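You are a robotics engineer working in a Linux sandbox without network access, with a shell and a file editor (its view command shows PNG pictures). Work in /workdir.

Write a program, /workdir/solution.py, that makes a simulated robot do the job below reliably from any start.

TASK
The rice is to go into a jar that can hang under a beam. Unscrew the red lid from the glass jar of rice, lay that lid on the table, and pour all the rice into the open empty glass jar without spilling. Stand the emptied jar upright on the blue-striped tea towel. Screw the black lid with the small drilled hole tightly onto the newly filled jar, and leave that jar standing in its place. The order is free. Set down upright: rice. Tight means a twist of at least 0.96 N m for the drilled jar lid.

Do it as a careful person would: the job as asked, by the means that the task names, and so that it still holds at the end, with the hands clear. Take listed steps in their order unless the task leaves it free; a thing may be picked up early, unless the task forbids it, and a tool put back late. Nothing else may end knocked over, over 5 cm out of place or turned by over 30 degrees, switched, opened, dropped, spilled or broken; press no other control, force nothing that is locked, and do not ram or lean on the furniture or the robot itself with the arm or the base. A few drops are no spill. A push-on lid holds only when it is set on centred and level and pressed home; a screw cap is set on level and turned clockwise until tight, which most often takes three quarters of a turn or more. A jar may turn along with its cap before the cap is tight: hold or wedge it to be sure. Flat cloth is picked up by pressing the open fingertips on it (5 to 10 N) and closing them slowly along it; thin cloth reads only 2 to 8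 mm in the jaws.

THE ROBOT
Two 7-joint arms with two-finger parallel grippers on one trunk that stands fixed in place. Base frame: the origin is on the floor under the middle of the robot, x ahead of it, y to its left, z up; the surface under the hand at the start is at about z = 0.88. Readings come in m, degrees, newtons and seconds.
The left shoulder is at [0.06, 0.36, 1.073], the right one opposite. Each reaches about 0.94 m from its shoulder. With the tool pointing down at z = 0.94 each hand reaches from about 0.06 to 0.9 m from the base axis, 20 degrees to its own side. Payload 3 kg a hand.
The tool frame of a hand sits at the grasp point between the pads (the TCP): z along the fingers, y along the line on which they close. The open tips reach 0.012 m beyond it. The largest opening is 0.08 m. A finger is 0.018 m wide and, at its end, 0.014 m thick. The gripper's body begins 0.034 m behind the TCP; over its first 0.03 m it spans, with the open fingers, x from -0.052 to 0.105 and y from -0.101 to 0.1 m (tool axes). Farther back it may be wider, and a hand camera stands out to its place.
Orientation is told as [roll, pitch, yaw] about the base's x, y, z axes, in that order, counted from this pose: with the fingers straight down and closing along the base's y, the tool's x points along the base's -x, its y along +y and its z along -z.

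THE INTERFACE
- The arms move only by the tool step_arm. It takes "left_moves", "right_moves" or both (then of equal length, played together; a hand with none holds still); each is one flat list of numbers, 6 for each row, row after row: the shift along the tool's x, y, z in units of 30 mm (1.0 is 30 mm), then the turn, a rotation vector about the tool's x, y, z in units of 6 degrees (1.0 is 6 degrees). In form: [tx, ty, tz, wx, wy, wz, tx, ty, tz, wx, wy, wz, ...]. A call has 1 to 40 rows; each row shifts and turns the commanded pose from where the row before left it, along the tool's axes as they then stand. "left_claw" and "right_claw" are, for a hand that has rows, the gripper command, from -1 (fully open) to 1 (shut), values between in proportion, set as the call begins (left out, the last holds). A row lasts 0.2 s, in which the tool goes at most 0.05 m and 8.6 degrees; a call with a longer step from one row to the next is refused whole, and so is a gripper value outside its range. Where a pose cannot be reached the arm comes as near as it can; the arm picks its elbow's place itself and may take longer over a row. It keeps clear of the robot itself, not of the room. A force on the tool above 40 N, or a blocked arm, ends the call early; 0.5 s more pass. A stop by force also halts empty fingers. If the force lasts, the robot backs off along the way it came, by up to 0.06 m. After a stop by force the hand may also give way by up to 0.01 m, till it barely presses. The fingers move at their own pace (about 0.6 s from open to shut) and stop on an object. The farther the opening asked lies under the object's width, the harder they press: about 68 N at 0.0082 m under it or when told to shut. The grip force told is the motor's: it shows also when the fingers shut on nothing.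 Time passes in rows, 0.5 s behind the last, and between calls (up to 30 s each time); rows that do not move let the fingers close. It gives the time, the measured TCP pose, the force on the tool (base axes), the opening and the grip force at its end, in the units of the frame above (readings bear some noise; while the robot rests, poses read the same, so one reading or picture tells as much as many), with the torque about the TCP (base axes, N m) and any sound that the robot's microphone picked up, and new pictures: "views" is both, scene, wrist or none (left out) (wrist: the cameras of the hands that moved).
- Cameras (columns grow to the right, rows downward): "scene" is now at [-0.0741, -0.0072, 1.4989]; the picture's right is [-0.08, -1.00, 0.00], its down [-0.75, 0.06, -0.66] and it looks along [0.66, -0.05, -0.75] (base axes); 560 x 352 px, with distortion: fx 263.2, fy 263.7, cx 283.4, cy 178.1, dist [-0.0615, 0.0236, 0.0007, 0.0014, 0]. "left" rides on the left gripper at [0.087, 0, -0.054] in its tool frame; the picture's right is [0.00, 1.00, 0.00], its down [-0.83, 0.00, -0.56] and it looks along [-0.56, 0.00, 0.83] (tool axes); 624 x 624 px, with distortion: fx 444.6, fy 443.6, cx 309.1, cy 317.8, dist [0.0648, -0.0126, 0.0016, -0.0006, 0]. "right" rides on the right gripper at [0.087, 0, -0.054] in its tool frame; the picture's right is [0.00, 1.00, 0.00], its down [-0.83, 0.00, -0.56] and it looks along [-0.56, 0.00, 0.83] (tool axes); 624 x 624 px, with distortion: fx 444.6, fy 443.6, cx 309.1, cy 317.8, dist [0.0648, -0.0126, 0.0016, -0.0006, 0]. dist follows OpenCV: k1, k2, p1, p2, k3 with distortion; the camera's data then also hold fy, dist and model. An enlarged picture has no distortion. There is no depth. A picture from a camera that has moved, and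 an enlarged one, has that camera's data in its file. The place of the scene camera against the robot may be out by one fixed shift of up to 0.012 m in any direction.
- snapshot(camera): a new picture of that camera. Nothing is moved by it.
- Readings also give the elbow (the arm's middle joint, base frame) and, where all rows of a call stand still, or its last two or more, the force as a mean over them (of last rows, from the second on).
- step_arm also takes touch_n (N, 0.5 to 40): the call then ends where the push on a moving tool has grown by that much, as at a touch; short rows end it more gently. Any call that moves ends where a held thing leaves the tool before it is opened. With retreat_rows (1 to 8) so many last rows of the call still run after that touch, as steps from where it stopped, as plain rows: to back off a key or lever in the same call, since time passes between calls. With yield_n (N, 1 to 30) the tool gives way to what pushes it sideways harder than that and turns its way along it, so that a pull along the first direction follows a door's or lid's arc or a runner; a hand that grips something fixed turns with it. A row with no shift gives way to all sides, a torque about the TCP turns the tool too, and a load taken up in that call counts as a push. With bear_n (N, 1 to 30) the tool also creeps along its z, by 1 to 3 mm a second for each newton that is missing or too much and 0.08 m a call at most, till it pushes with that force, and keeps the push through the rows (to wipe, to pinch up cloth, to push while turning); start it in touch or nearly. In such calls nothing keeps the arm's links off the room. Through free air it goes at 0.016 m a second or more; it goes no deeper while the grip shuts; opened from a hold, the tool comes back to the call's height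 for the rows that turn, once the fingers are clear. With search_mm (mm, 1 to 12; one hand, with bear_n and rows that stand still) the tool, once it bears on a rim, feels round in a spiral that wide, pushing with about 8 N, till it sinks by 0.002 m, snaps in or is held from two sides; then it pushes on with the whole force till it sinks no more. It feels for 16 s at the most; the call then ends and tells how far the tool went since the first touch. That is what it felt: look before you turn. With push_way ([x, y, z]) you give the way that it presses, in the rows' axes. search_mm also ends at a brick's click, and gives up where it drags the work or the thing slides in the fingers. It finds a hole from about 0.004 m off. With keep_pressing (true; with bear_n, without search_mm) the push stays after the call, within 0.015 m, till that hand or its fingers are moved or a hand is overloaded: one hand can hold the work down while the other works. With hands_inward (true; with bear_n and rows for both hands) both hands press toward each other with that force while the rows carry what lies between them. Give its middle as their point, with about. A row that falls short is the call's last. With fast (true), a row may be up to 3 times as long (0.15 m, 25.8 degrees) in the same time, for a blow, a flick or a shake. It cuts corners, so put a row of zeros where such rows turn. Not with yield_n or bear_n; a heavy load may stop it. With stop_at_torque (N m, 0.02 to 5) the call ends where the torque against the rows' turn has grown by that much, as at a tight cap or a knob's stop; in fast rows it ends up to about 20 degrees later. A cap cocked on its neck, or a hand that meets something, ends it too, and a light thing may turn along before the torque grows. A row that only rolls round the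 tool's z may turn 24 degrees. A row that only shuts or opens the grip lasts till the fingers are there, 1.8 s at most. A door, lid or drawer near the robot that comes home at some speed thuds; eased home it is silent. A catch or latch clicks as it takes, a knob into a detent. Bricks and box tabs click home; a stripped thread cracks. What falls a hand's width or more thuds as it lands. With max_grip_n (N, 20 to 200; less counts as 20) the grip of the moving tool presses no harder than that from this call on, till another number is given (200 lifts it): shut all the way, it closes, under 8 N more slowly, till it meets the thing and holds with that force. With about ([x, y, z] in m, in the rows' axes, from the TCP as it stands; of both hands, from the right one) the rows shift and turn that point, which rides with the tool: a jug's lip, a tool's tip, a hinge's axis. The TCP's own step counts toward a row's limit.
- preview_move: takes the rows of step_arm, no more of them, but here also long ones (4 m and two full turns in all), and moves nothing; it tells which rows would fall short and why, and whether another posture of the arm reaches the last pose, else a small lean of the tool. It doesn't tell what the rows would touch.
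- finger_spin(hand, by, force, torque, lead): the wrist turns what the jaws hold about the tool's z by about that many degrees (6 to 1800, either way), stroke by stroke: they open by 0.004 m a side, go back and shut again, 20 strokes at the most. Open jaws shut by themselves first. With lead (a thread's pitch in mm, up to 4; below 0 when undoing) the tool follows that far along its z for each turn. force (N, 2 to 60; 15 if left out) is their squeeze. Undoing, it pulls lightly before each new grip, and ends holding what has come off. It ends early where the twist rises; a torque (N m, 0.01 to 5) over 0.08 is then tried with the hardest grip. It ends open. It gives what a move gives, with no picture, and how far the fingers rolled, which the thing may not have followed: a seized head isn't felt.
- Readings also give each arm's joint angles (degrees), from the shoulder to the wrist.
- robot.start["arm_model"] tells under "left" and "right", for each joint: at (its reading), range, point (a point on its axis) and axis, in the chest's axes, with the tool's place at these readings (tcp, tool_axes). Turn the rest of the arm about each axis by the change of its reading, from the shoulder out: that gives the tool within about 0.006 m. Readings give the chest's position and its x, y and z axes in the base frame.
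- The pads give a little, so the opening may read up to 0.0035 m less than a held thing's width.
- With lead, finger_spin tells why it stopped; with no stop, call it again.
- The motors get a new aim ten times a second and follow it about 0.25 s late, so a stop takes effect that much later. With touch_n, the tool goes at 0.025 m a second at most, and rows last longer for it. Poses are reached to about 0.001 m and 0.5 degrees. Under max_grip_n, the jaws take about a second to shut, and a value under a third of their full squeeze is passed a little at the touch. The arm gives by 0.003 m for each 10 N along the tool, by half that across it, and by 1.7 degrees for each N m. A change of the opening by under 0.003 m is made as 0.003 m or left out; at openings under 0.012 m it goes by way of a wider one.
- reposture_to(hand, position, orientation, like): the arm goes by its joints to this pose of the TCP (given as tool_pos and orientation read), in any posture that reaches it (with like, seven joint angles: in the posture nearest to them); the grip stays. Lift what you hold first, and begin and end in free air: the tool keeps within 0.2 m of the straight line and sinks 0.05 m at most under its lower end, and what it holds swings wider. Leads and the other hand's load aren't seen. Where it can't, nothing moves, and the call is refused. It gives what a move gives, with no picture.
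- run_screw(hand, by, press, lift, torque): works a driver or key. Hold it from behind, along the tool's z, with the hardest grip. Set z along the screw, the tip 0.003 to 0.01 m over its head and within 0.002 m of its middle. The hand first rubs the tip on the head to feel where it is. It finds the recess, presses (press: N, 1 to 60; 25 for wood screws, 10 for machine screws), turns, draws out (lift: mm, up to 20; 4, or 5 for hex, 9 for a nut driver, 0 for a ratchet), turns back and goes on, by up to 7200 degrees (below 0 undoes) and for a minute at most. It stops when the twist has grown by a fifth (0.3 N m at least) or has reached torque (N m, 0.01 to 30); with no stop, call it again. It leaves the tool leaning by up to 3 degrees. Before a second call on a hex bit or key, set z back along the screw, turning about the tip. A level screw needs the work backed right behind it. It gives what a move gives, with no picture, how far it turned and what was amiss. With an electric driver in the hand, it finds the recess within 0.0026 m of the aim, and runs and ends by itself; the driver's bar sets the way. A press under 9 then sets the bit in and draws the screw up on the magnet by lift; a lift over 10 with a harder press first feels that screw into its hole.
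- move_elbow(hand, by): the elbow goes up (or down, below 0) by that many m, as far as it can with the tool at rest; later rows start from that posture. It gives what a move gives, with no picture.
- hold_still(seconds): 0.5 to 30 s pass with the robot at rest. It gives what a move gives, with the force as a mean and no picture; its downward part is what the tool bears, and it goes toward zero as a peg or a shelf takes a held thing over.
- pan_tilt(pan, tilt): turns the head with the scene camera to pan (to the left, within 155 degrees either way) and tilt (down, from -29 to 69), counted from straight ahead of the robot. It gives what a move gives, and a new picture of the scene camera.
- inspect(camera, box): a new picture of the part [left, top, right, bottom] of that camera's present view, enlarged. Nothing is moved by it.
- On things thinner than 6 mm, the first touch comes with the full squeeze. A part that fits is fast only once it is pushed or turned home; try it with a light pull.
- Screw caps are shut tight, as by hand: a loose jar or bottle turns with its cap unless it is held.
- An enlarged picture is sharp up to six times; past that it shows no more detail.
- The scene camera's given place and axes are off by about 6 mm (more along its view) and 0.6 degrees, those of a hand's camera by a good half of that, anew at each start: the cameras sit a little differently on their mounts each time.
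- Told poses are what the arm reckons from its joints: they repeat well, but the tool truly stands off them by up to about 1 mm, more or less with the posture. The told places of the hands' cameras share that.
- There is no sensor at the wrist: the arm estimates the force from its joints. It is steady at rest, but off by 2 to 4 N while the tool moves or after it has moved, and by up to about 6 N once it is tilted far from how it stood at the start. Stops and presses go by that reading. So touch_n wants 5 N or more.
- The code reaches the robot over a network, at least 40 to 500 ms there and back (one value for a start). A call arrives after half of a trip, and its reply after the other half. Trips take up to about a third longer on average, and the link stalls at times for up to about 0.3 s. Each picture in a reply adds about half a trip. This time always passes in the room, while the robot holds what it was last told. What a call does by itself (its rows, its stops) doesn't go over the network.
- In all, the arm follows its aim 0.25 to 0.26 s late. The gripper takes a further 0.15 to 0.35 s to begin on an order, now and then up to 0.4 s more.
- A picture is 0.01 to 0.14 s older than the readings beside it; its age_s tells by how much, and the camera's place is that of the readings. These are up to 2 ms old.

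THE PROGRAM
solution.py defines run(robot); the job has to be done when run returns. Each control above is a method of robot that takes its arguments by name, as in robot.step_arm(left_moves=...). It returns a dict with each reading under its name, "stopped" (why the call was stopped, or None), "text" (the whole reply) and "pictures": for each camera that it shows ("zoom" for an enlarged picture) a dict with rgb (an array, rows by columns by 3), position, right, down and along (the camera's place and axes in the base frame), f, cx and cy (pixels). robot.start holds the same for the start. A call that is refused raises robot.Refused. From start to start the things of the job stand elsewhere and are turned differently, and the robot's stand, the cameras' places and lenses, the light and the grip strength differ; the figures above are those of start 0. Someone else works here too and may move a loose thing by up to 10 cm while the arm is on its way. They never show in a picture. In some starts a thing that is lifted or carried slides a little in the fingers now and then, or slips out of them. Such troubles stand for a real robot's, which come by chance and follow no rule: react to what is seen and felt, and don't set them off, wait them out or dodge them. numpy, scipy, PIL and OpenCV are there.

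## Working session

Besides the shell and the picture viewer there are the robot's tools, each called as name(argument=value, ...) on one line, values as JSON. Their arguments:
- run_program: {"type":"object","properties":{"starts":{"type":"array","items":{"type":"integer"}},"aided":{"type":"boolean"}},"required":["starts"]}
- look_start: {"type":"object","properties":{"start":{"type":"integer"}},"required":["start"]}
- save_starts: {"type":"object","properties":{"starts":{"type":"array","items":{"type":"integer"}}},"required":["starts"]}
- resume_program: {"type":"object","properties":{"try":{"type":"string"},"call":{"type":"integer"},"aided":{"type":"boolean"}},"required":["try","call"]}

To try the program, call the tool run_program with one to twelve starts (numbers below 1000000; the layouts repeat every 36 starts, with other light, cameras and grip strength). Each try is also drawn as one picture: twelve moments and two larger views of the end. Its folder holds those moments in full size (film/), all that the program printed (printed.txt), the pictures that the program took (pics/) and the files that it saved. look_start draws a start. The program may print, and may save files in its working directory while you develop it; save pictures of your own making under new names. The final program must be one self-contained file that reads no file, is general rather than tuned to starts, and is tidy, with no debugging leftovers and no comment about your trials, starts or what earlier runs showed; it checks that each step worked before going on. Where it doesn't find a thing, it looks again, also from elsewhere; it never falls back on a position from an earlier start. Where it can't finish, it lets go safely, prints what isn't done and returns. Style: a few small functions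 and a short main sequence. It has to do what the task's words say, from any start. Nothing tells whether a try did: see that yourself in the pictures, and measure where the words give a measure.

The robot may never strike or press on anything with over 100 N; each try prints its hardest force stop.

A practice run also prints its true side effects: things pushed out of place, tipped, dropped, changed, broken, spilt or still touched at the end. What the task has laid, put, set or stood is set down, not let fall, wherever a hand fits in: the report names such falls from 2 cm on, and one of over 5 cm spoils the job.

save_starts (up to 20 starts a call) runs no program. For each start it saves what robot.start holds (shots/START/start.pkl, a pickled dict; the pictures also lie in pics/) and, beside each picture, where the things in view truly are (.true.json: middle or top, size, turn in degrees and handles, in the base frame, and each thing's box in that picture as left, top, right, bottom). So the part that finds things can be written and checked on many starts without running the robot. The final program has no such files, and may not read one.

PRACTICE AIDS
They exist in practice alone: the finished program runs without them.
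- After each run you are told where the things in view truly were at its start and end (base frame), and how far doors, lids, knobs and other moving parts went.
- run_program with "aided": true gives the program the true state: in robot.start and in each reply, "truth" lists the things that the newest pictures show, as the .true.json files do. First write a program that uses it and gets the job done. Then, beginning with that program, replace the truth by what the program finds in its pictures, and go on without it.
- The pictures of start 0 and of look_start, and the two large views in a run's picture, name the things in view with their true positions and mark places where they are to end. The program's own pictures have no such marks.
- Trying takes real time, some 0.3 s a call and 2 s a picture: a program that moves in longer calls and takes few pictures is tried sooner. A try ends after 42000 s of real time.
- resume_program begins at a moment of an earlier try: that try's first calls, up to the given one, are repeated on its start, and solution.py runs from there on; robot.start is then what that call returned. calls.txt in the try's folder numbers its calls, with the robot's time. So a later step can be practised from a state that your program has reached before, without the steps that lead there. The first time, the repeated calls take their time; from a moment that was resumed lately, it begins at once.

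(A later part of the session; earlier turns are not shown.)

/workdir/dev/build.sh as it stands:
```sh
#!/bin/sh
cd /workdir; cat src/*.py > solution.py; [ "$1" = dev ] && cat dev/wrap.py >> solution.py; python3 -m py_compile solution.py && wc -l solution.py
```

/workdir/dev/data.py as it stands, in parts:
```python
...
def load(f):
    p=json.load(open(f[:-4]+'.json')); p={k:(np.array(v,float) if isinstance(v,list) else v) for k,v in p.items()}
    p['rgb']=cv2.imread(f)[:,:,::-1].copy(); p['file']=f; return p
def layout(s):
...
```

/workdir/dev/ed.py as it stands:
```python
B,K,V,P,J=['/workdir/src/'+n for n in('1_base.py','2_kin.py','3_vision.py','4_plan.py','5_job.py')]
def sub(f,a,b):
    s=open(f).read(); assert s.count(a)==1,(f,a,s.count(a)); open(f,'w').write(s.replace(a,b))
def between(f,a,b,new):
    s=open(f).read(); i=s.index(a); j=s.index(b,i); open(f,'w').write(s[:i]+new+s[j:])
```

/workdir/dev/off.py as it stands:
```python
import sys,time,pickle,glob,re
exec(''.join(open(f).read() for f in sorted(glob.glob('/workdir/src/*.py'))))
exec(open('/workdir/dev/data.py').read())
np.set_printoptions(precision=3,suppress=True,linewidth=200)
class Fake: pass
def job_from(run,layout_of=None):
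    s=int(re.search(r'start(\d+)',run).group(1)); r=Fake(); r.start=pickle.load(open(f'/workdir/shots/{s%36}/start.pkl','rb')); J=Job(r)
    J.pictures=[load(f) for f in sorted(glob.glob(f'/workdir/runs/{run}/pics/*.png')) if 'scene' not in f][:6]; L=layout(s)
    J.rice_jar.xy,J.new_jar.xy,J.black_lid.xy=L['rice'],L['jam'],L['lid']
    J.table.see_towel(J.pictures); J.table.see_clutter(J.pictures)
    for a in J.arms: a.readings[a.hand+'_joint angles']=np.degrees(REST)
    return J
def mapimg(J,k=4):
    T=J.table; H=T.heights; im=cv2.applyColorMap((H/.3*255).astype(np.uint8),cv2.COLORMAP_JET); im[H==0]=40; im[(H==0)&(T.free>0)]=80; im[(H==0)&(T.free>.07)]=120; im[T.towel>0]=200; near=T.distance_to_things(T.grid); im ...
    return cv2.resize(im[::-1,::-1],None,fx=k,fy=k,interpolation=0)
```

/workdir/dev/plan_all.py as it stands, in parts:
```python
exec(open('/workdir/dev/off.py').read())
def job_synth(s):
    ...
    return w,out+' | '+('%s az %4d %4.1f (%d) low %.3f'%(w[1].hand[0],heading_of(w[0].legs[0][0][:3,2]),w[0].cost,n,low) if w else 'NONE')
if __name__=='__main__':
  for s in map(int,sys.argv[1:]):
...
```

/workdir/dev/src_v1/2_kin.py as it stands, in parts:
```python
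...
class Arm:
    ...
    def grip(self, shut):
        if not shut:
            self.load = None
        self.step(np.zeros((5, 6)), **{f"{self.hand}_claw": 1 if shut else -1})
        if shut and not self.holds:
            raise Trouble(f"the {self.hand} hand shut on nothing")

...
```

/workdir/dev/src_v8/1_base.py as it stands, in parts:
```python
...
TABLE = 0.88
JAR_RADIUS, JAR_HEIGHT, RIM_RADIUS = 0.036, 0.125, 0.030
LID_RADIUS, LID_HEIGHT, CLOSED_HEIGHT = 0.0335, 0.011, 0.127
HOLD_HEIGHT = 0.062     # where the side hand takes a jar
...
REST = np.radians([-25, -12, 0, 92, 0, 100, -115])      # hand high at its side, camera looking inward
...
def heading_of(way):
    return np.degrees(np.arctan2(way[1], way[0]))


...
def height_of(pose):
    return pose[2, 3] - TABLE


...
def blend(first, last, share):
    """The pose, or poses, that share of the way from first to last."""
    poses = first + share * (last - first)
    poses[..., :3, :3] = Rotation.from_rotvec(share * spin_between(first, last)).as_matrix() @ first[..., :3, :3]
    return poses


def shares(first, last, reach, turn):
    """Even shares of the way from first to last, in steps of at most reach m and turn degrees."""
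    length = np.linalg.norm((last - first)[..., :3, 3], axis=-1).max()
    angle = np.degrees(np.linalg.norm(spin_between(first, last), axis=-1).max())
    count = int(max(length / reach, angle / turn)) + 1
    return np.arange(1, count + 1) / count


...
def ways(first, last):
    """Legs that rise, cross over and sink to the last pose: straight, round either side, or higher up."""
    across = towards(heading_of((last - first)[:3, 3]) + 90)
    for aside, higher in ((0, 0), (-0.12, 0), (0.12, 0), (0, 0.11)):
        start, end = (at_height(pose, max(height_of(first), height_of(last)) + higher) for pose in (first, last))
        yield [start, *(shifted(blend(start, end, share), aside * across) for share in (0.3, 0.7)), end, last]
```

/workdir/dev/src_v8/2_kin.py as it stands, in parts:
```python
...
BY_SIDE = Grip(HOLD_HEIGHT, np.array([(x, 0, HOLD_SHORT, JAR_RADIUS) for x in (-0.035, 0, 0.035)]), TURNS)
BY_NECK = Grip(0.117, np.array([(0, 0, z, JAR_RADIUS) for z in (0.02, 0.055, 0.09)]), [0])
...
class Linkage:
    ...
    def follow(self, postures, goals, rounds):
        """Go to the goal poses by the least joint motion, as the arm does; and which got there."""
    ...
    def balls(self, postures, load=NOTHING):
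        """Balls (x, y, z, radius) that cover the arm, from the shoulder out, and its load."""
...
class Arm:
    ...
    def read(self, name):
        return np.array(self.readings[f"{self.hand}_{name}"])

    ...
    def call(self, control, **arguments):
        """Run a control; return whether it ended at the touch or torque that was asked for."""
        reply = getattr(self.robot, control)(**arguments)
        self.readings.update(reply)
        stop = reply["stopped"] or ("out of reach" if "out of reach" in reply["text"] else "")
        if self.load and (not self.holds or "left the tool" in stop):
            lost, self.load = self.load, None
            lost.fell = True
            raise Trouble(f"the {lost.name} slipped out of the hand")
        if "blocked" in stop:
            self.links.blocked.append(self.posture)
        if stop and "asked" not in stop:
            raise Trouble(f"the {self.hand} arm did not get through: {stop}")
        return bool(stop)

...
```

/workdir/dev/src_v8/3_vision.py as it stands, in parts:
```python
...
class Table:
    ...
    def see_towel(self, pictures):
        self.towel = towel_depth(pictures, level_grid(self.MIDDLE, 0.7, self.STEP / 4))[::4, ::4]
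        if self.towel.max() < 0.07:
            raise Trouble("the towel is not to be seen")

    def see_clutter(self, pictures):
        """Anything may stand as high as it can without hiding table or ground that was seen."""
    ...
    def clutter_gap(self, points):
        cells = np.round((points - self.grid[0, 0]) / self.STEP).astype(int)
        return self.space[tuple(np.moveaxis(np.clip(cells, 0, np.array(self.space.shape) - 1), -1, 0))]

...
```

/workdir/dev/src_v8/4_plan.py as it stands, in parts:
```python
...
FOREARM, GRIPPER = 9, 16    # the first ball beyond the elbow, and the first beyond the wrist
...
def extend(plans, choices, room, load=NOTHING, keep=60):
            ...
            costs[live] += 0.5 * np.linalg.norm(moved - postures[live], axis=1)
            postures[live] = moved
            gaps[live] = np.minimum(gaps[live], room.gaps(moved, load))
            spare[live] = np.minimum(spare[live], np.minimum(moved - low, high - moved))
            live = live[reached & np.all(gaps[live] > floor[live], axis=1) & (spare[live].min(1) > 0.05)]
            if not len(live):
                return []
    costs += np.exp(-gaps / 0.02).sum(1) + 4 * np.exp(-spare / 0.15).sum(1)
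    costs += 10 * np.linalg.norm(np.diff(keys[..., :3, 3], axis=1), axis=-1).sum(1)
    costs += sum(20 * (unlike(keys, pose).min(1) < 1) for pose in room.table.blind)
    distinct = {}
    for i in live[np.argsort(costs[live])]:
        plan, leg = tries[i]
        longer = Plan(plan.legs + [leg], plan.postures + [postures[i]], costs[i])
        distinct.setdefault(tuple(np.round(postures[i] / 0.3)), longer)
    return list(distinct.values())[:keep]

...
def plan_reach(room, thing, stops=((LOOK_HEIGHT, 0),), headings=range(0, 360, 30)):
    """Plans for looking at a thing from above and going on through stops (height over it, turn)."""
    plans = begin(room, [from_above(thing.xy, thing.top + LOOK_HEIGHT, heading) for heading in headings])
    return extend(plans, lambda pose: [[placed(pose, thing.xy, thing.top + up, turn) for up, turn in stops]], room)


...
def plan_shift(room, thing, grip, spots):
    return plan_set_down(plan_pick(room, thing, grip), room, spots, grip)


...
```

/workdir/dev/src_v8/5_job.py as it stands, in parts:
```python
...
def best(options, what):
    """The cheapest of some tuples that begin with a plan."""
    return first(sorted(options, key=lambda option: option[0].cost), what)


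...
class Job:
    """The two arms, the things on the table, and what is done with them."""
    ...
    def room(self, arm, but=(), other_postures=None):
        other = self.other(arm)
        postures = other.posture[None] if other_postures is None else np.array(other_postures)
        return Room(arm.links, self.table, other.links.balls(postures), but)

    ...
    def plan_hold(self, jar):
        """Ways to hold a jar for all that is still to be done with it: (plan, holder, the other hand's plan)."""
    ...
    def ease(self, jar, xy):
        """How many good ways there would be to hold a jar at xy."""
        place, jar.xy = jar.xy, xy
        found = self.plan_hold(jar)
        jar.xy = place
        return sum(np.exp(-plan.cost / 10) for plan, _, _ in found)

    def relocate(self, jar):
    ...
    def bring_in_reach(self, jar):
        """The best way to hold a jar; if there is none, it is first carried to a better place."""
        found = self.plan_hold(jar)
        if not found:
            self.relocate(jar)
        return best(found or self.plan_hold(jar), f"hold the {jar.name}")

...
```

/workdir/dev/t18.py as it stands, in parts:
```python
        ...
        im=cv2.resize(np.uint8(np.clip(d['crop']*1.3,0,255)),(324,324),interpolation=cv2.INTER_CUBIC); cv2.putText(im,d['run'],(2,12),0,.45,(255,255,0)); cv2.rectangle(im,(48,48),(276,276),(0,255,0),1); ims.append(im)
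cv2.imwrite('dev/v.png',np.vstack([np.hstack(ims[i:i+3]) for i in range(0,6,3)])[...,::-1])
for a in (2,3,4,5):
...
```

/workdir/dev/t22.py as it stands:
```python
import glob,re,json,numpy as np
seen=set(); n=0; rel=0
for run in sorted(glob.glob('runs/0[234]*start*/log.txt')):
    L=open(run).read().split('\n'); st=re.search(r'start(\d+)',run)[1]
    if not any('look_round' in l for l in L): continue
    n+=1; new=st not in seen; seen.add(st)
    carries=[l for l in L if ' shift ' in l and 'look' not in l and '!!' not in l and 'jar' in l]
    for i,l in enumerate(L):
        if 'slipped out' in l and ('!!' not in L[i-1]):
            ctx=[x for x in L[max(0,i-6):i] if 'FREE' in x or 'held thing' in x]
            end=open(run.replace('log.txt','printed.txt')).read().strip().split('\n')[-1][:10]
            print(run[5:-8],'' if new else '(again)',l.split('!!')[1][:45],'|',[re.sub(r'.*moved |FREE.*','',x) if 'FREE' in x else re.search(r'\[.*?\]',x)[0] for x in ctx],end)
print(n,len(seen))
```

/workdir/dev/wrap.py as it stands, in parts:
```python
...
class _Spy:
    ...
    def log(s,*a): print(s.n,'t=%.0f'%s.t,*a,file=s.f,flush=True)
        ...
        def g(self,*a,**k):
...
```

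```bash
cd /workdir; sed -i "s/re.search(r'\\\\\[.\*?\\\\\]',x)\[0\]/(re.findall(r'\\\\[.*?\\\\]',x) or [''])[0]/" dev/t22.py; python3 dev/t22.py
```

```text
030_start42 (again)  carry the black lid slipped out of the hand | ['[0.3398, 0.1897, 1.025]', ''] Done.
032_start65 (again)  carry the rice jar slipped out of the hand  | ['rice jar [0.453, -0.188, 0.942] tilt 0 ', '[0.4176, -0.1796, 1.0374]'] Done.
033_start82   set_lid_on the black lid slipped out of the  | ['drilled jar lid [0.402, 0.168, 0.919] tilt 44 ', '[0.4125, 0.1029, 1.1458]'] Done.
034_start92   pour the rice jar slipped out of the hand  | ['[0.329, -0.1763, 1.0427]'] Done.
035_start100   set_lid_on the black lid slipped out of the  | ['drilled jar lid [0.593, -0.122, 0.907] tilt 146 ', '[0.4501, -0.066, 1.1442]'] Not done: 
035_start99   carry the red lid slipped out of the hand  | ['jar lid [0.343, -0.358, 0.889] tilt 6 ', '[0.3452, -0.3845, 1.0642]'] Done.
043_start121   carry the rice jar slipped out of the hand  | ['[0.6991, -0.338, 1.0379]'] Done.
044_start123   carry the rice jar slipped out of the hand  | ['rice jar [0.302, -0.214, 0.942] tilt 0 ', '[0.3332, -0.1752, 1.0367]'] Done.
044_start123   cap the black lid slipped out of the hand  | ['drilled jar lid [0.342, 0.19, 0.893] tilt 8 ', '[0.341, 0.1885, 1.1331]'] Done.
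044_start136   cap the black lid slipped out of the hand  | ['drilled jar lid [0.447, 0.014, 0.892] tilt 172 ', '[0.4405, 0.0075, 1.1449]'] Not done: 
045_start136 (again)  carry the second jar slipped out of the hand | ['[0.4595, -0.0682, 1.0373]'] Not done: 
046_start136 (again)  carry the second jar slipped out of the hand | ['jam jar [0.466, -0.07, 0.945] tilt 6 ', '[0.4909, -0.0893, 1.0373]'] Done.
049_start174   carry the rice jar slipped out of the hand  | ['rice jar [0.42, -0.314, 0.916] tilt 89 ', 'jar lid [0.467, -0.278, 0.916] tilt 89 ', '[0.3665, -0.346, 1.1474]'] Not done: 
97 81
```

```bash
cd /workdir && grep -h "plan_hold rice" runs/035_start102/log.txt | sed 's/np.float64//g'| cut -c1-150; cat > dev/t23.py <<'E'
import glob,re,json,numpy as np
rows=[]
for run in sorted(glob.glob('runs/04[3-9]*start*/log.txt')+glob.glob('runs/03[59]*start*/log.txt')):
    L=open(run).read().split('\n'); st=int(re.search(r'start(\d+)',run)[1])
    if not any('look_round' in l for l in L): continue
    C={c['n']:c for c in map(json.loads,open(run.replace('log.txt','calls.jsonl'))) if 'left_tool_pos' in c}
    out=[]; what=None
    for l in L:
        m=re.match(r'(\d+) t=\d+ (pick|carry|pour|stand_on_towel) ?(\w+)? ?(.*)',l)
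        if not m: continue
        n=int(m[1])
        if m[2]=='pick': what=m[4].strip()
        if m[2]=='stand_on_towel': what='towel'
        if m[2]=='carry' and what and 'lid' not in what and n+1 in C:
            h=m[3]; c=C[n+1]; 
            if h+'_moves' in c['args']:
                rows_=np.reshape(c['args'][h+'_moves'],(-1,6)); up=np.cumsum(-rows_[:,2] if what!='towel' else rows_[:,0]).max()*.03
                out.append('%s %.2f'%(what,up)); what=None
    for n,c in C.items():
        for h in ('left','right'):
            if h+'_moves' in c['args'] and n-1 in C and abs(C[n-1][h+'_tool_pos'][2]-.942)<.004 and c[h+'_width']<.073 and c[h+'_tool_pos'][2]>.96:
                out.append('POUR %.2f'%(np.cumsum(np.reshape(c['args'][h+'_moves'],(-1,6))[:,0]).max()*.03))
    rows.append((st%36,run[5:-8],out))
for r in sorted(rows): print(*r)
E
python3 dev/t23.py
```

```text
94 t=149   plan_hold rice jar [ 0.3435 -0.3773] 0 [] 1s
94 t=149   plan_hold rice jar [ 0.4  -0.16] 5 [('left', 0, (57.9)), ('left', 0, (58.4))] 2s
94 t=149   plan_hold rice jar [ 0.35 -0.12] 5 [('left', 0, (57.1)), ('left', 0, (57.1))] 5s
94 t=149   plan_hold rice jar [ 0.32 -0.06] 3 [('left', 0, (57.2)), ('left', 0, (57.4))] 4s
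94 t=149   plan_hold rice jar [ 0.34 -0.18] 2 [('left', -30, (57.5)), ('left', -30, (58.0))] 3s
94 t=149   plan_hold rice jar [ 0.42 -0.22] 3 [('left', -30, (57.3)), ('left', -30, (58.0))] 2s
94 t=149   plan_hold rice jar [ 0.29 -0.13] 3 [('left', -30, (57.8)), ('left', -30, (58.2))] 3s
94 t=149   plan_hold rice jar [ 0.26 -0.07] 3 [('left', -30, (58.0)), ('left', -30, (58.2))] 2s
94 t=149   plan_hold rice jar [ 0.59 -0.08] 12 [('left', -105, (39.7)), ('left', -105, (39.7))] 4s
113 t=213   plan_hold rice jar [ 0.5898 -0.0803] 12 [('left', -105, (39.7)), ('left', -105, (39.7))] 4s
0 039_start108 ['towel 0.00', 'POUR 0.04']
1 039_start109 ['rice jar 0.15', 'towel 0.00', 'POUR 0.04']
2 039_start110 ['rice jar 0.15', 'towel 0.00', 'POUR 0.04']
3 039_start111 ['towel 0.11', 'POUR 0.04']
3 043_start111 ['towel 0.11', 'POUR 0.04']
3 044_start147 ['towel 0.11', 'POUR 0.04']
3 048_start183 ['POUR 0.04']
3 048_start219 ['towel 0.11', 'POUR 0.04']
3 049_start183 ['towel 0.11', 'POUR 0.04']
4 039_start112 ['towel 0.00', 'POUR 0.04']
5 039_start113 ['towel 0.00', 'rice jar 0.04', 'POUR 0.15']
6 039_start114 ['towel 0.11', 'POUR 0.15']
7 039_start115 ['towel 0.00', 'POUR 0.15']
8 043_start116 ['towel 0.00', 'POUR 0.15']
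9 043_start117 ['towel 0.01', 'POUR 0.15']
10 043_start118 ['towel 0.00', 'POUR 0.04']
11 043_start119 ['towel 0.11', 'POUR 0.15']
12 043_start120 ['rice jar 0.04', 'towel 0.00', 'POUR 0.04']
13 043_start121 ['rice jar 0.04', 'rice jar 0.04', 'towel 0.00', 'POUR 0.04']
13 048_start157 ['rice jar 0.05', 'towel 0.00', 'POUR 0.04']
14 043_start122 ['towel 0.00', 'POUR 0.15']
15 044_start123 ['rice jar 0.04', 'towel 0.11', 'POUR 0.15']
16 044_start124 ['towel 0.00', 'POUR 0.04']
17 044_start125 ['towel 0.00', 'POUR 0.15']
17 049_start161 ['rice jar 0.04', 'towel 0.01', 'POUR 0.04']
18 044_start126 ['second jar 0.04', 'towel 0.00', 'second jar 0.04', 'POUR 0.04']
18 047_start162 ['second jar 0.04', 'towel 0.00', 'second jar 0.04', 'POUR 0.04']
18 048_start162 ['second jar 0.04', 'towel 0.00', 'second jar 0.04', 'POUR 0.04']
19 035_start91 ['towel 0.00', 'POUR 0.04']
19 047_start127 ['towel 0.00', 'POUR 0.04']
20 047_start128 ['towel 0.00', 'POUR 0.15']
20 049_start200 ['towel 0.11', 'POUR 0.15']
21 047_start129 ['rice jar 0.04', 'towel 0.00', 'POUR 0.04']
22 047_start130 ['rice jar 0.04', 'towel 0.00', 'POUR 0.04']
23 047_start131 ['towel 0.00', 'POUR 0.15']
24 047_start132 ['towel 0.00', 'POUR 0.04']
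25 035_start97 ['towel 0.00', 'POUR 0.15']
25 047_start133 ['towel 0.00', 'POUR 0.15']
26 047_start134 ['towel 0.11', 'POUR 0.04']
26 049_start170 ['towel 0.11', 'POUR 0.04']
27 035_start99 ['rice jar 0.04', 'towel 0.00', 'POUR 0.04']
27 047_start135 ['rice jar 0.04', 'towel 0.00', 'POUR 0.04']
28 035_start100 ['towel 0.12', 'POUR 0.04']
28 044_start136 ['towel 0.11', 'POUR 0.04']
28 045_start136 ['second jar 0.04', 'second jar 0.04']
28 046_start136 ['second jar 0.04', 'second jar 0.04', 'second jar 0.04']
28 048_start172 ['towel 0.11', 'POUR 0.04']
28 048_start208 ['towel 0.11', 'POUR 0.04']
28 049_start244 ['towel 0.11', 'POUR 0.04']
29 049_start173 ['towel 0.12', 'POUR 0.04']
30 035_start102 ['rice jar 0.15', 'towel 0.00', 'POUR 0.04']
30 049_start174 ['rice jar 0.15']
31 035_start103 ['towel 0.00', 'POUR 0.04']
32 035_start104 ['towel 0.00', 'POUR 0.04']
33 035_start105 ['towel 0.00', 'POUR 0.15']
34 035_start106 ['towel 0.00', 'POUR 0.04']
35 049_start179 ['rice jar 0.04', 'towel 0.00', 'POUR 0.04']
```

```bash
cd /workdir && cat > dev/plan_real.py <<'E'
"""plans on the real maps of logged runs: python3 dev/plan_real.py LAYOUTS"""
exec(open('/workdir/dev/off.py').read())
def job_real(run):
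    s=int(re.search(r'start(\d+)',run).group(1)); r=Fake(); r.start=pickle.load(open(f'/workdir/shots/{s%36}/start.pkl','rb')); J=Job(r)
    J.pictures=[load(f) for f in sorted(glob.glob(f'/workdir/runs/{run}/pics/*.png')) if 'scene' not in f and '/000_' not in f][:4]; L=layout(s%36)
    J.rice_jar.xy,J.new_jar.xy,J.black_lid.xy=L['rice'],L['jam'],L['lid']
    J.table.see_towel(J.pictures); J.table.see_clutter(J.pictures)
    for a in J.arms: a.readings[a.hand+'_joint angles']=np.degrees(REST)
    return J
RUNS={}
for r in sorted(glob.glob('/workdir/runs/04[3-9]*start*')+glob.glob('/workdir/runs/03[59]*start*')):
    if 'look_round' in open(r+'/log.txt').read(): RUNS.setdefault(int(re.search(r'start(\d+)',r)[1])%36,[]).append(r.split('/')[-1])
lift=lambda leg,h:max(height_of(p) for p in leg)-h
def report(run):
    J=job_real(run); out=''; t=time.time()
    def shift(jar,grip,spots):
        nonlocal out
        o=[(p,a) for a in J.arms for p in plan_shift(J.room(a,[jar],[REST]),jar,grip,spots)]
        if not o: out+=' NOSHIFT'; return
        p=best(o,'')[0]; jar.xy=p.legs[2][-1][:2,3]; out+=' MOVE %s %s lift %.2f'%(jar.name[0],jar.xy,lift(p.legs[2],grip.height))
    J.shift=shift
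    try:
        if not all(plan_reach(J.room(arm,other_postures=[REST]),J.new_jar) for arm in J.arms): J.bring_in_reach(J.new_jar)
        p,holder,_=J.bring_in_reach(J.rice_jar)
        out+=' | %s az %4.0f cost %.0f pour lift %.2f towel lift %.2f'%(holder.hand[0],heading_of(p.legs[0][0][:3,2]),p.cost,lift(p.legs[2],HOLD_HEIGHT),lift(p.legs[4],HOLD_HEIGHT))
    except Trouble as e: out+=' '+str(e)
    print(int(run.split('start')[1])%36,run,out,'%.0fs'%(time.time()-t),flush=True)
if __name__=='__main__':
    for s in sys.argv[1:]: report(s if '_' in s else RUNS[int(s)][-1])
E
cat > dev/pr.sh <<'E'
#!/bin/bash
export OMP_NUM_THREADS=1 OPENBLAS_NUM_THREADS=1; cd /workdir
python3 dev/plan_real.py $(seq 0 2 35) > dev/pa1.txt 2>&1 & python3 dev/plan_real.py $(seq 1 2 35) > dev/pa2.txt 2>&1; wait; sort -n dev/pa1.txt dev/pa2.txt > $1; cat $1
E
chmod +x dev/pr.sh; python3 - <<'E'
exec(open('/workdir/dev/ed.py').read())
sub(P,"costs += 10 * np.linalg.norm(np.diff(keys[..., :3, 3], axis=1), axis=-1).sum(1)","costs += np.linalg.norm(np.diff(keys[..., :3, 3], axis=1) * [10, 10, 10 + 140 * (len(load) > 0)], axis=-1).sum(1)")
E
dev/pr.sh dev/pr1.txt
```

```text
0 039_start108  | l az -105 cost 53 pour lift 0.04 towel lift 0.04 3s
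1 039_start109  MOVE r [0.65 0.  ] lift 0.15 | l az  -90 cost 49 pour lift 0.04 towel lift 0.04 44s
2 039_start110  | r az  120 cost 91 pour lift 0.15 towel lift 0.04 2s
3 049_start183  | l az  -15 cost 90 pour lift 0.04 towel lift 0.15 3s
4 039_start112  | l az -120 cost 52 pour lift 0.04 towel lift 0.04 5s
5 039_start113  | l az  -30 cost 73 pour lift 0.04 towel lift 0.04 2s
6 039_start114  | l az  -30 cost 95 pour lift 0.04 towel lift 0.15 4s
7 039_start115  | l az  -30 cost 62 pour lift 0.04 towel lift 0.04 5s
8 043_start116  | l az  -30 cost 69 pour lift 0.04 towel lift 0.04 3s
9 043_start117  | l az  -90 cost 85 pour lift 0.15 towel lift 0.04 4s
10 043_start118  | l az  -15 cost 57 pour lift 0.04 towel lift 0.04 2s
11 043_start119  | l az  -45 cost 135 pour lift 0.15 towel lift 0.15 1s
12 043_start120  MOVE r [ 0.47 -0.05] lift 0.04 | l az -120 cost 52 pour lift 0.04 towel lift 0.04 44s
13 048_start157  MOVE r [0.42 0.17] lift 0.04 | l az -120 cost 52 pour lift 0.04 towel lift 0.04 64s
14 043_start122  | l az -120 cost 86 pour lift 0.15 towel lift 0.04 4s
15 044_start123  MOVE r [0.48 0.  ] lift 0.04 | l az -105 cost 47 pour lift 0.04 towel lift 0.04 25s
16 044_start124  | l az  -45 cost 60 pour lift 0.04 towel lift 0.04 3s
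17 049_start161  | l az  -90 cost 89 pour lift 0.15 towel lift 0.04 3s
18 048_start162  MOVE s [ 0.55 -0.08] lift 0.04 | l az -120 cost 49 pour lift 0.04 towel lift 0.04 31s
19 047_start127  | r az   15 cost 63 pour lift 0.04 towel lift 0.04 3s
20 049_start200  | l az  -30 cost 95 pour lift 0.04 towel lift 0.15 1s
21 047_start129  MOVE r [0.37 0.01] lift 0.04 | l az   15 cost 53 pour lift 0.04 towel lift 0.04 43s
22 047_start130  | l az -120 cost 59 pour lift 0.04 towel lift 0.04 4s
23 047_start131  | r az   90 cost 91 pour lift 0.15 towel lift 0.04 2s
24 047_start132  | l az -120 cost 51 pour lift 0.04 towel lift 0.04 6s
25 047_start133  | l az -105 cost 87 pour lift 0.15 towel lift 0.04 4s
26 049_start170  MOVE r [ 0.42 -0.1 ] lift 0.04 | l az    0 cost 89 pour lift 0.04 towel lift 0.15 29s
27 047_start135  MOVE r [0.35 0.09] lift 0.04 | l az   15 cost 54 pour lift 0.04 towel lift 0.04 43s
28 049_start244  | l az    0 cost 92 pour lift 0.04 towel lift 0.15 1s
29 049_start173  | l az  -15 cost 98 pour lift 0.04 towel lift 0.15 2s
30 049_start174  MOVE r [ 0.59 -0.08] lift 0.15 | l az -105 cost 45 pour lift 0.04 towel lift 0.04 28s
31 035_start103  | l az   15 cost 55 pour lift 0.04 towel lift 0.04 5s
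32 035_start104  | l az -120 cost 49 pour lift 0.04 towel lift 0.04 7s
33 035_start105  | l az  -45 cost 61 pour lift 0.04 towel lift 0.04 3s
34 035_start106  | l az -105 cost 53 pour lift 0.04 towel lift 0.04 6s
35 049_start179  MOVE r [ 0.53 -0.03] lift 0.04 | l az -135 cost 46 pour lift 0.04 towel lift 0.04 31s
```

```bash
cd /workdir && python3 - <<'E'
exec(open('/workdir/dev/ed.py').read())
sub(B,"((0, 0), (-0.12, 0), (0.12, 0), (0, 0.11))","((0, 0), (-0.06, 0), (0.06, 0), (-0.12, 0), (0.12, 0), (-0.2, 0), (0.2, 0), (0, 0.05), (0, 0.11))")
E
export OMP_NUM_THREADS=1 OPENBLAS_NUM_THREADS=1; python3 dev/plan_real.py 1 2 3 6 9 11 14 17 > dev/pa1.txt 2>&1 & python3 dev/plan_real.py 20 23 25 26 28 29 30 > dev/pa2.txt 2>&1; wait; cat dev/pa1.txt dev/pa2.txt
cat > dev/t24.py <<'E'
exec(open('/workdir/dev/plan_real.py').read().split("if __name__")[0])
ims=[]
for s in (1,2,3,6,9,11,14,17,20,23,25,26,28,29,30):
    J=job_real(RUNS[s][-1]); im=mapimg(J,4)[80:440,100:460].copy(); cv2.putText(im,str(s),(4,18),0,.7,(255,255,255),2)
    for t,c in ((J.rice_jar,'R'),(J.new_jar,'N')):
        i,j=(t.xy-J.table.grid[0,0,:2])/.01; cv2.putText(im,c,(int((140-j)*4-105),int((140-i)*4-72)),0,.6,(255,255,255),2)
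    ims.append(im)
cv2.imwrite('dev/v.png',np.vstack([np.hstack(ims[i:i+5]) for i in range(0,15,5)]))
E
python3 dev/t24.py
```

```text
1 039_start109  MOVE r [0.65 0.  ] lift 0.15 | l az  -90 cost 49 pour lift 0.04 towel lift 0.04 78s
2 039_start110  | r az  120 cost 91 pour lift 0.15 towel lift 0.04 3s
3 049_start183  | l az  -15 cost 90 pour lift 0.04 towel lift 0.15 4s
6 039_start114  | l az  -30 cost 95 pour lift 0.04 towel lift 0.15 6s
9 043_start117  | l az  -90 cost 85 pour lift 0.15 towel lift 0.04 6s
11 043_start119  | l az  -45 cost 105 pour lift 0.15 towel lift 0.04 2s
14 043_start122  | l az -120 cost 86 pour lift 0.15 towel lift 0.04 7s
17 049_start161  | l az  -75 cost 80 pour lift 0.09 towel lift 0.04 6s
20 049_start200  | l az  -30 cost 64 pour lift 0.04 towel lift 0.04 2s
23 047_start131  | r az   90 cost 91 pour lift 0.15 towel lift 0.04 3s
25 047_start133  | l az -105 cost 87 pour lift 0.15 towel lift 0.04 7s
26 049_start170  MOVE r [ 0.36 -0.11] lift 0.04 | l az    0 cost 88 pour lift 0.04 towel lift 0.15 46s
28 049_start244  | l az    0 cost 92 pour lift 0.04 towel lift 0.15 1s
29 049_start173  | l az  -15 cost 98 pour lift 0.04 towel lift 0.15 3s
30 049_start174  MOVE r [ 0.59 -0.08] lift 0.04 | l az -105 cost 45 pour lift 0.04 towel lift 0.04 46s
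```

View /workdir/dev/v.png

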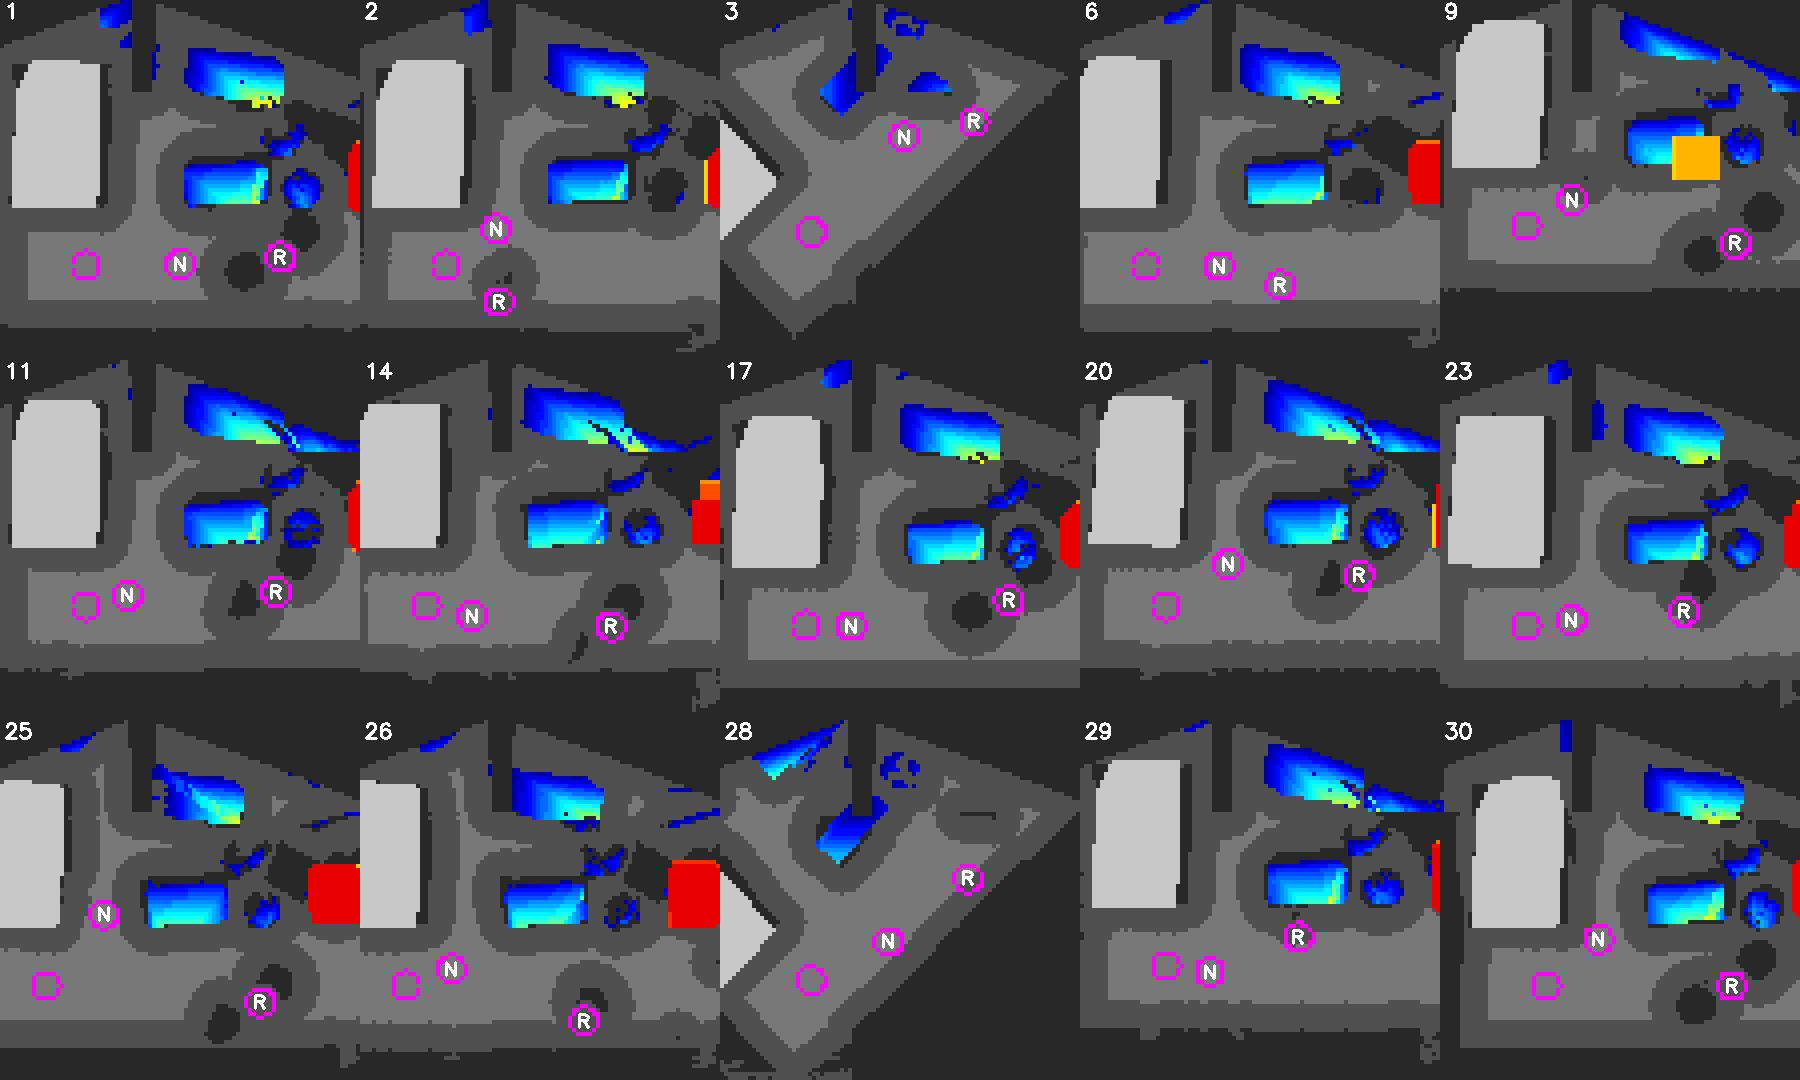

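```bash
cd /workdir && python3 - <<'E'
exec(open('/workdir/dev/ed.py').read())
sub(B,"((0, 0), (-0.06, 0), (0.06, 0), (-0.12, 0), (0.12, 0), (-0.2, 0), (0.2, 0), (0, 0.05), (0, 0.11))","[(aside, 0) for aside in np.linspace(-0.2, 0.2, 7)] + [(0, 0.05), (0, 0.11)]")
sub(P,"    costs += np.linalg.norm(np.diff(keys[..., :3, 3], axis=1) * [10, 10, 10 + 140 * (len(load) > 0)], axis=-1).sum(1)\n",
"""    per_metre = [10, 10, 150 if len(load) else 10]      # a load is carried as low as it can be
    costs += np.linalg.norm(per_metre * np.diff(keys[..., :3, 3], axis=1), axis=-1).sum(1)
""")
sub(J,'''        """How many good ways there would be to hold a jar at xy."""
        place, jar.xy = jar.xy, xy
        found = self.plan_hold(jar)
        jar.xy = place
        return sum(np.exp(-plan.cost / 10) for plan, _, _ in found)
''','''        """How easily a jar is carried to xy, times how many good ways there would be to hold it there."""
        shifts = [plan for arm in self.arms for plan in plan_shift(self.room(arm, [jar], [REST]), jar, BY_NECK, [xy])]
        place, jar.xy = jar.xy, xy
        holds = sum(np.exp(-plan.cost / 10) for plan, _, _ in self.plan_hold(jar))
        jar.xy = place
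        return holds * max((np.exp(-plan.cost / 5) for plan in shifts), default=0)
''')
sub(K,"            lost.fell = True\n","            lost.fell = lost.top == LID_HEIGHT\n")
E
grep -n "fell" src/*.py; dev/pr.sh dev/pr2.txt
```

```text
src/1_base.py:59:    fell: bool = False          # a lid that fell may lie either way up
src/2_kin.py:105:            lost.fell = lost.top == LID_HEIGHT
src/3_vision.py:52:    if thing.fell:
src/5_job.py:137:        if lid.fell and lid.xy is None and self.looks_plain(jar):
src/5_job.py:288:        """Lay a lid where the side hand is not going to pass; one that fell is picked up and laid anew."""
src/5_job.py:416:        """Set the black lid on the filled jar, turning it over first if it fell on its back."""
src/5_job.py:420:            if lid.fell and not self.looks_plain(lid):
0 039_start108  | l az -105 cost 53 pour lift 0.04 towel lift 0.04 6s
1 039_start109  MOVE r [ 0.47 -0.04] lift 0.04 | l az -120 cost 48 pour lift 0.04 towel lift 0.04 76s
2 039_start110  | r az  120 cost 91 pour lift 0.15 towel lift 0.04 3s
3 049_start183  | l az  -15 cost 90 pour lift 0.04 towel lift 0.15 4s
4 039_start112  | l az -120 cost 52 pour lift 0.04 towel lift 0.04 9s
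5 039_start113  | l az  -30 cost 65 pour lift 0.04 towel lift 0.04 3s
6 039_start114  | l az  -30 cost 95 pour lift 0.04 towel lift 0.15 6s
7 039_start115  | l az  -30 cost 60 pour lift 0.04 towel lift 0.04 8s
8 043_start116  | l az  -30 cost 66 pour lift 0.04 towel lift 0.04 4s
9 043_start117  | l az  -90 cost 85 pour lift 0.15 towel lift 0.04 6s
10 043_start118  | l az  -15 cost 58 pour lift 0.04 towel lift 0.04 3s
11 043_start119  | l az  -45 cost 104 pour lift 0.04 towel lift 0.15 2s
12 043_start120  MOVE r [ 0.42 -0.1 ] lift 0.04 | l az -120 cost 53 pour lift 0.04 towel lift 0.04 69s
13 048_start157  MOVE r [ 0.54 -0.12] lift 0.04 | l az    0 cost 53 pour lift 0.04 towel lift 0.04 104s
14 043_start122  | l az -120 cost 86 pour lift 0.15 towel lift 0.04 7s
15 044_start123  MOVE r [0.48 0.  ] lift 0.04 | l az -105 cost 47 pour lift 0.04 towel lift 0.04 42s
16 044_start124  | l az  -45 cost 60 pour lift 0.04 towel lift 0.04 5s
17 049_start161  | l az  -75 cost 80 pour lift 0.09 towel lift 0.04 5s
18 048_start162  MOVE s [ 0.55 -0.08] lift 0.04 | l az -120 cost 49 pour lift 0.04 towel lift 0.04 38s
19 047_start127  | r az   15 cost 61 pour lift 0.04 towel lift 0.04 4s
20 049_start200  | l az  -30 cost 64 pour lift 0.04 towel lift 0.04 2s
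21 047_start129  MOVE r [0.37 0.01] lift 0.04 | l az   15 cost 53 pour lift 0.04 towel lift 0.04 61s
22 047_start130  | l az -120 cost 56 pour lift 0.04 towel lift 0.04 6s
23 047_start131  | r az   90 cost 91 pour lift 0.15 towel lift 0.04 3s
24 047_start132  | l az -120 cost 51 pour lift 0.04 towel lift 0.04 9s
25 047_start133  | l az -105 cost 87 pour lift 0.15 towel lift 0.04 7s
26 049_start170  MOVE r [ 0.36 -0.11] lift 0.04 | l az    0 cost 88 pour lift 0.04 towel lift 0.15 45s
27 047_start135  MOVE r [0.41 0.08] lift 0.04 | l az   15 cost 55 pour lift 0.04 towel lift 0.04 67s
28 049_start244  | l az    0 cost 92 pour lift 0.04 towel lift 0.15 1s
29 049_start173  | l az  -15 cost 99 pour lift 0.04 towel lift 0.15 3s
30 049_start174  MOVE r [ 0.59 -0.08] lift 0.04 | l az -105 cost 45 pour lift 0.04 towel lift 0.04 43s
31 035_start103  | l az   15 cost 55 pour lift 0.04 towel lift 0.04 8s
32 035_start104  | l az -120 cost 49 pour lift 0.04 towel lift 0.04 11s
33 035_start105  | l az  -45 cost 58 pour lift 0.04 towel lift 0.04 5s
34 035_start106  | l az -105 cost 53 pour lift 0.04 towel lift 0.04 10s
35 049_start179  MOVE r [ 0.53 -0.03] lift 0.04 | l az -135 cost 46 pour lift 0.04 towel lift 0.04 52s
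```

```bash
cd /workdir; cat > dev/t25.py <<'E'
exec(open('/workdir/dev/plan_real.py').read().split("if __name__")[0])
def trace(J,arm,plan,k,load,but):
    q=plan.postures[k-1][None]; keys=[plan.legs[k-1][-1],*plan.legs[k]]; Q=[]
    for a,b in zip(keys,keys[1:]):
        for s in shares(a,b,.01,3): q=arm.links.follow(q,blend(a[None],b[None],s),3)[0]; Q.append(q[0])
    b=arm.links.balls(np.array(Q),load)[:,FOREARM:]; c=b[...,:3]
    t=J.new_jar; g=np.maximum(np.linalg.norm(c[...,:2]-t.xy,axis=-1)-JAR_RADIUS,c[...,2]-TABLE-t.top)-b[...,3]
    cl=J.table.clutter_gap(c)-b[...,3]; i=np.unravel_index(g.argmin(),g.shape); j=np.unravel_index(cl.argmin(),cl.shape)
    return 'jar %3.0f (ball %d at %d%%) clutter %3.0f (ball %d)'%(g.min()*1e3,i[1],100*i[0]/len(Q),cl.min()*1e3,j[1])
for s in sys.argv[1:]:
    J=job_real(RUNS[int(s)][-1]); f=J.plan_hold(J.rice_jar)
    if not f: continue
    p,h,_=best(f,''); print(s,'pour %.2f'%lift(p.legs[2],HOLD_HEIGHT),trace(J,h,p,2,BY_SIDE.balls,0),'| towel %.2f'%lift(p.legs[4],HOLD_HEIGHT),trace(J,h,p,4,BY_SIDE.balls,0),flush=True)
E
export OMP_NUM_THREADS=1 OPENBLAS_NUM_THREADS=1; python3 dev/t25.py $(seq 0 2 35) > dev/pa1.txt 2>&1 & python3 dev/t25.py $(seq 1 2 35) > dev/pa2.txt 2>&1; wait; sort -n dev/pa1.txt dev/pa2.txt
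```

```text
0 pour 0.04 jar   5 (ball 13 at 83%) clutter  35 (ball 23) | towel 0.04 jar   9 (ball 13 at 0%) clutter  56 (ball 8)
2 pour 0.15 jar   9 (ball 7 at 98%) clutter  11 (ball 4) | towel 0.04 jar   9 (ball 7 at 0%) clutter   7 (ball 4)
3 pour 0.04 jar   8 (ball 7 at 66%) clutter  47 (ball 27) | towel 0.15 jar   9 (ball 7 at 0%) clutter  56 (ball 27)
4 pour 0.04 jar   9 (ball 13 at 95%) clutter  19 (ball 7) | towel 0.04 jar   9 (ball 13 at 0%) clutter  21 (ball 7)
5 pour 0.04 jar   8 (ball 17 at 90%) clutter  96 (ball 27) | towel 0.04 jar   9 (ball 13 at 0%) clutter 128 (ball 17)
6 pour 0.04 jar   7 (ball 17 at 86%) clutter 174 (ball 27) | towel 0.15 jar   9 (ball 13 at 6%) clutter 132 (ball 14)
7 pour 0.04 jar   9 (ball 13 at 98%) clutter 130 (ball 17) | towel 0.04 jar   9 (ball 13 at 0%) clutter 130 (ball 17)
8 pour 0.04 jar   5 (ball 17 at 88%) clutter 135 (ball 13) | towel 0.04 jar   9 (ball 13 at 0%) clutter 142 (ball 13)
9 pour 0.15 jar   9 (ball 13 at 98%) clutter  12 (ball 7) | towel 0.04 jar   9 (ball 13 at 0%) clutter  97 (ball 8)
10 pour 0.04 jar   9 (ball 13 at 97%) clutter  64 (ball 27) | towel 0.04 jar   8 (ball 13 at 5%) clutter  64 (ball 27)
11 pour 0.04 jar   5 (ball 17 at 92%) clutter  79 (ball 15) | towel 0.15 jar   9 (ball 13 at 0%) clutter 165 (ball 15)
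14 pour 0.15 jar   9 (ball 13 at 98%) clutter  35 (ball 21) | towel 0.04 jar   9 (ball 13 at 0%) clutter  71 (ball 15)
16 pour 0.04 jar   7 (ball 17 at 84%) clutter  28 (ball 27) | towel 0.04 jar   9 (ball 13 at 2%) clutter  22 (ball 27)
17 pour 0.09 jar   8 (ball 13 at 81%) clutter   0 (ball 8) | towel 0.04 jar   9 (ball 13 at 0%) clutter   7 (ball 8)
18 pour 0.04 jar   9 (ball 13 at 93%) clutter  60 (ball 7) | towel 0.04 jar   9 (ball 13 at 0%) clutter  59 (ball 20)
19 pour 0.04 jar   9 (ball 7 at 97%) clutter 127 (ball 15) | towel 0.04 jar   9 (ball 15 at 4%) clutter 127 (ball 15)
20 pour 0.04 jar   8 (ball 17 at 93%) clutter  47 (ball 27) | towel 0.04 jar   9 (ball 13 at 0%) clutter 164 (ball 13)
22 pour 0.04 jar   9 (ball 13 at 96%) clutter  18 (ball 21) | towel 0.04 jar   9 (ball 13 at 0%) clutter  18 (ball 21)
23 pour 0.15 jar   9 (ball 7 at 98%) clutter   5 (ball 21) | towel 0.04 jar   9 (ball 7 at 0%) clutter   9 (ball 5)
24 pour 0.04 jar   6 (ball 13 at 87%) clutter  51 (ball 23) | towel 0.04 jar   9 (ball 13 at 0%) clutter  79 (ball 8)
25 pour 0.15 jar   9 (ball 13 at 91%) clutter  14 (ball 27) | towel 0.04 jar   9 (ball 13 at 0%) clutter 109 (ball 27)
28 pour 0.04 jar   7 (ball 4 at 0%) clutter 169 (ball 27) | towel 0.15 jar   9 (ball 7 at 0%) clutter 114 (ball 27)
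29 pour 0.04 jar   9 (ball 13 at 98%) clutter  54 (ball 27) | towel 0.15 jar   9 (ball 13 at 7%) clutter 120 (ball 21)
31 pour 0.04 jar   9 (ball 13 at 88%) clutter  49 (ball 27) | towel 0.04 jar   8 (ball 13 at 2%) clutter  49 (ball 27)
32 pour 0.04 jar   9 (ball 13 at 92%) clutter  41 (ball 7) | towel 0.04 jar   9 (ball 13 at 0%) clutter  45 (ball 7)
33 pour 0.04 jar   9 (ball 13 at 97%) clutter  98 (ball 27) | towel 0.04 jar   6 (ball 13 at 6%) clutter  98 (ball 27)
34 pour 0.04 jar   9 (ball 13 at 96%) clutter   7 (ball 7) | towel 0.04 jar   9 (ball 13 at 0%) clutter  76 (ball 7)
```

```bash
cd /workdir && rm -rf dev/src_v9 && cp -r src dev/src_v9 && dev/build.sh dev && awk 'length>120' src/*.py
```

```text
1336 solution.py
```

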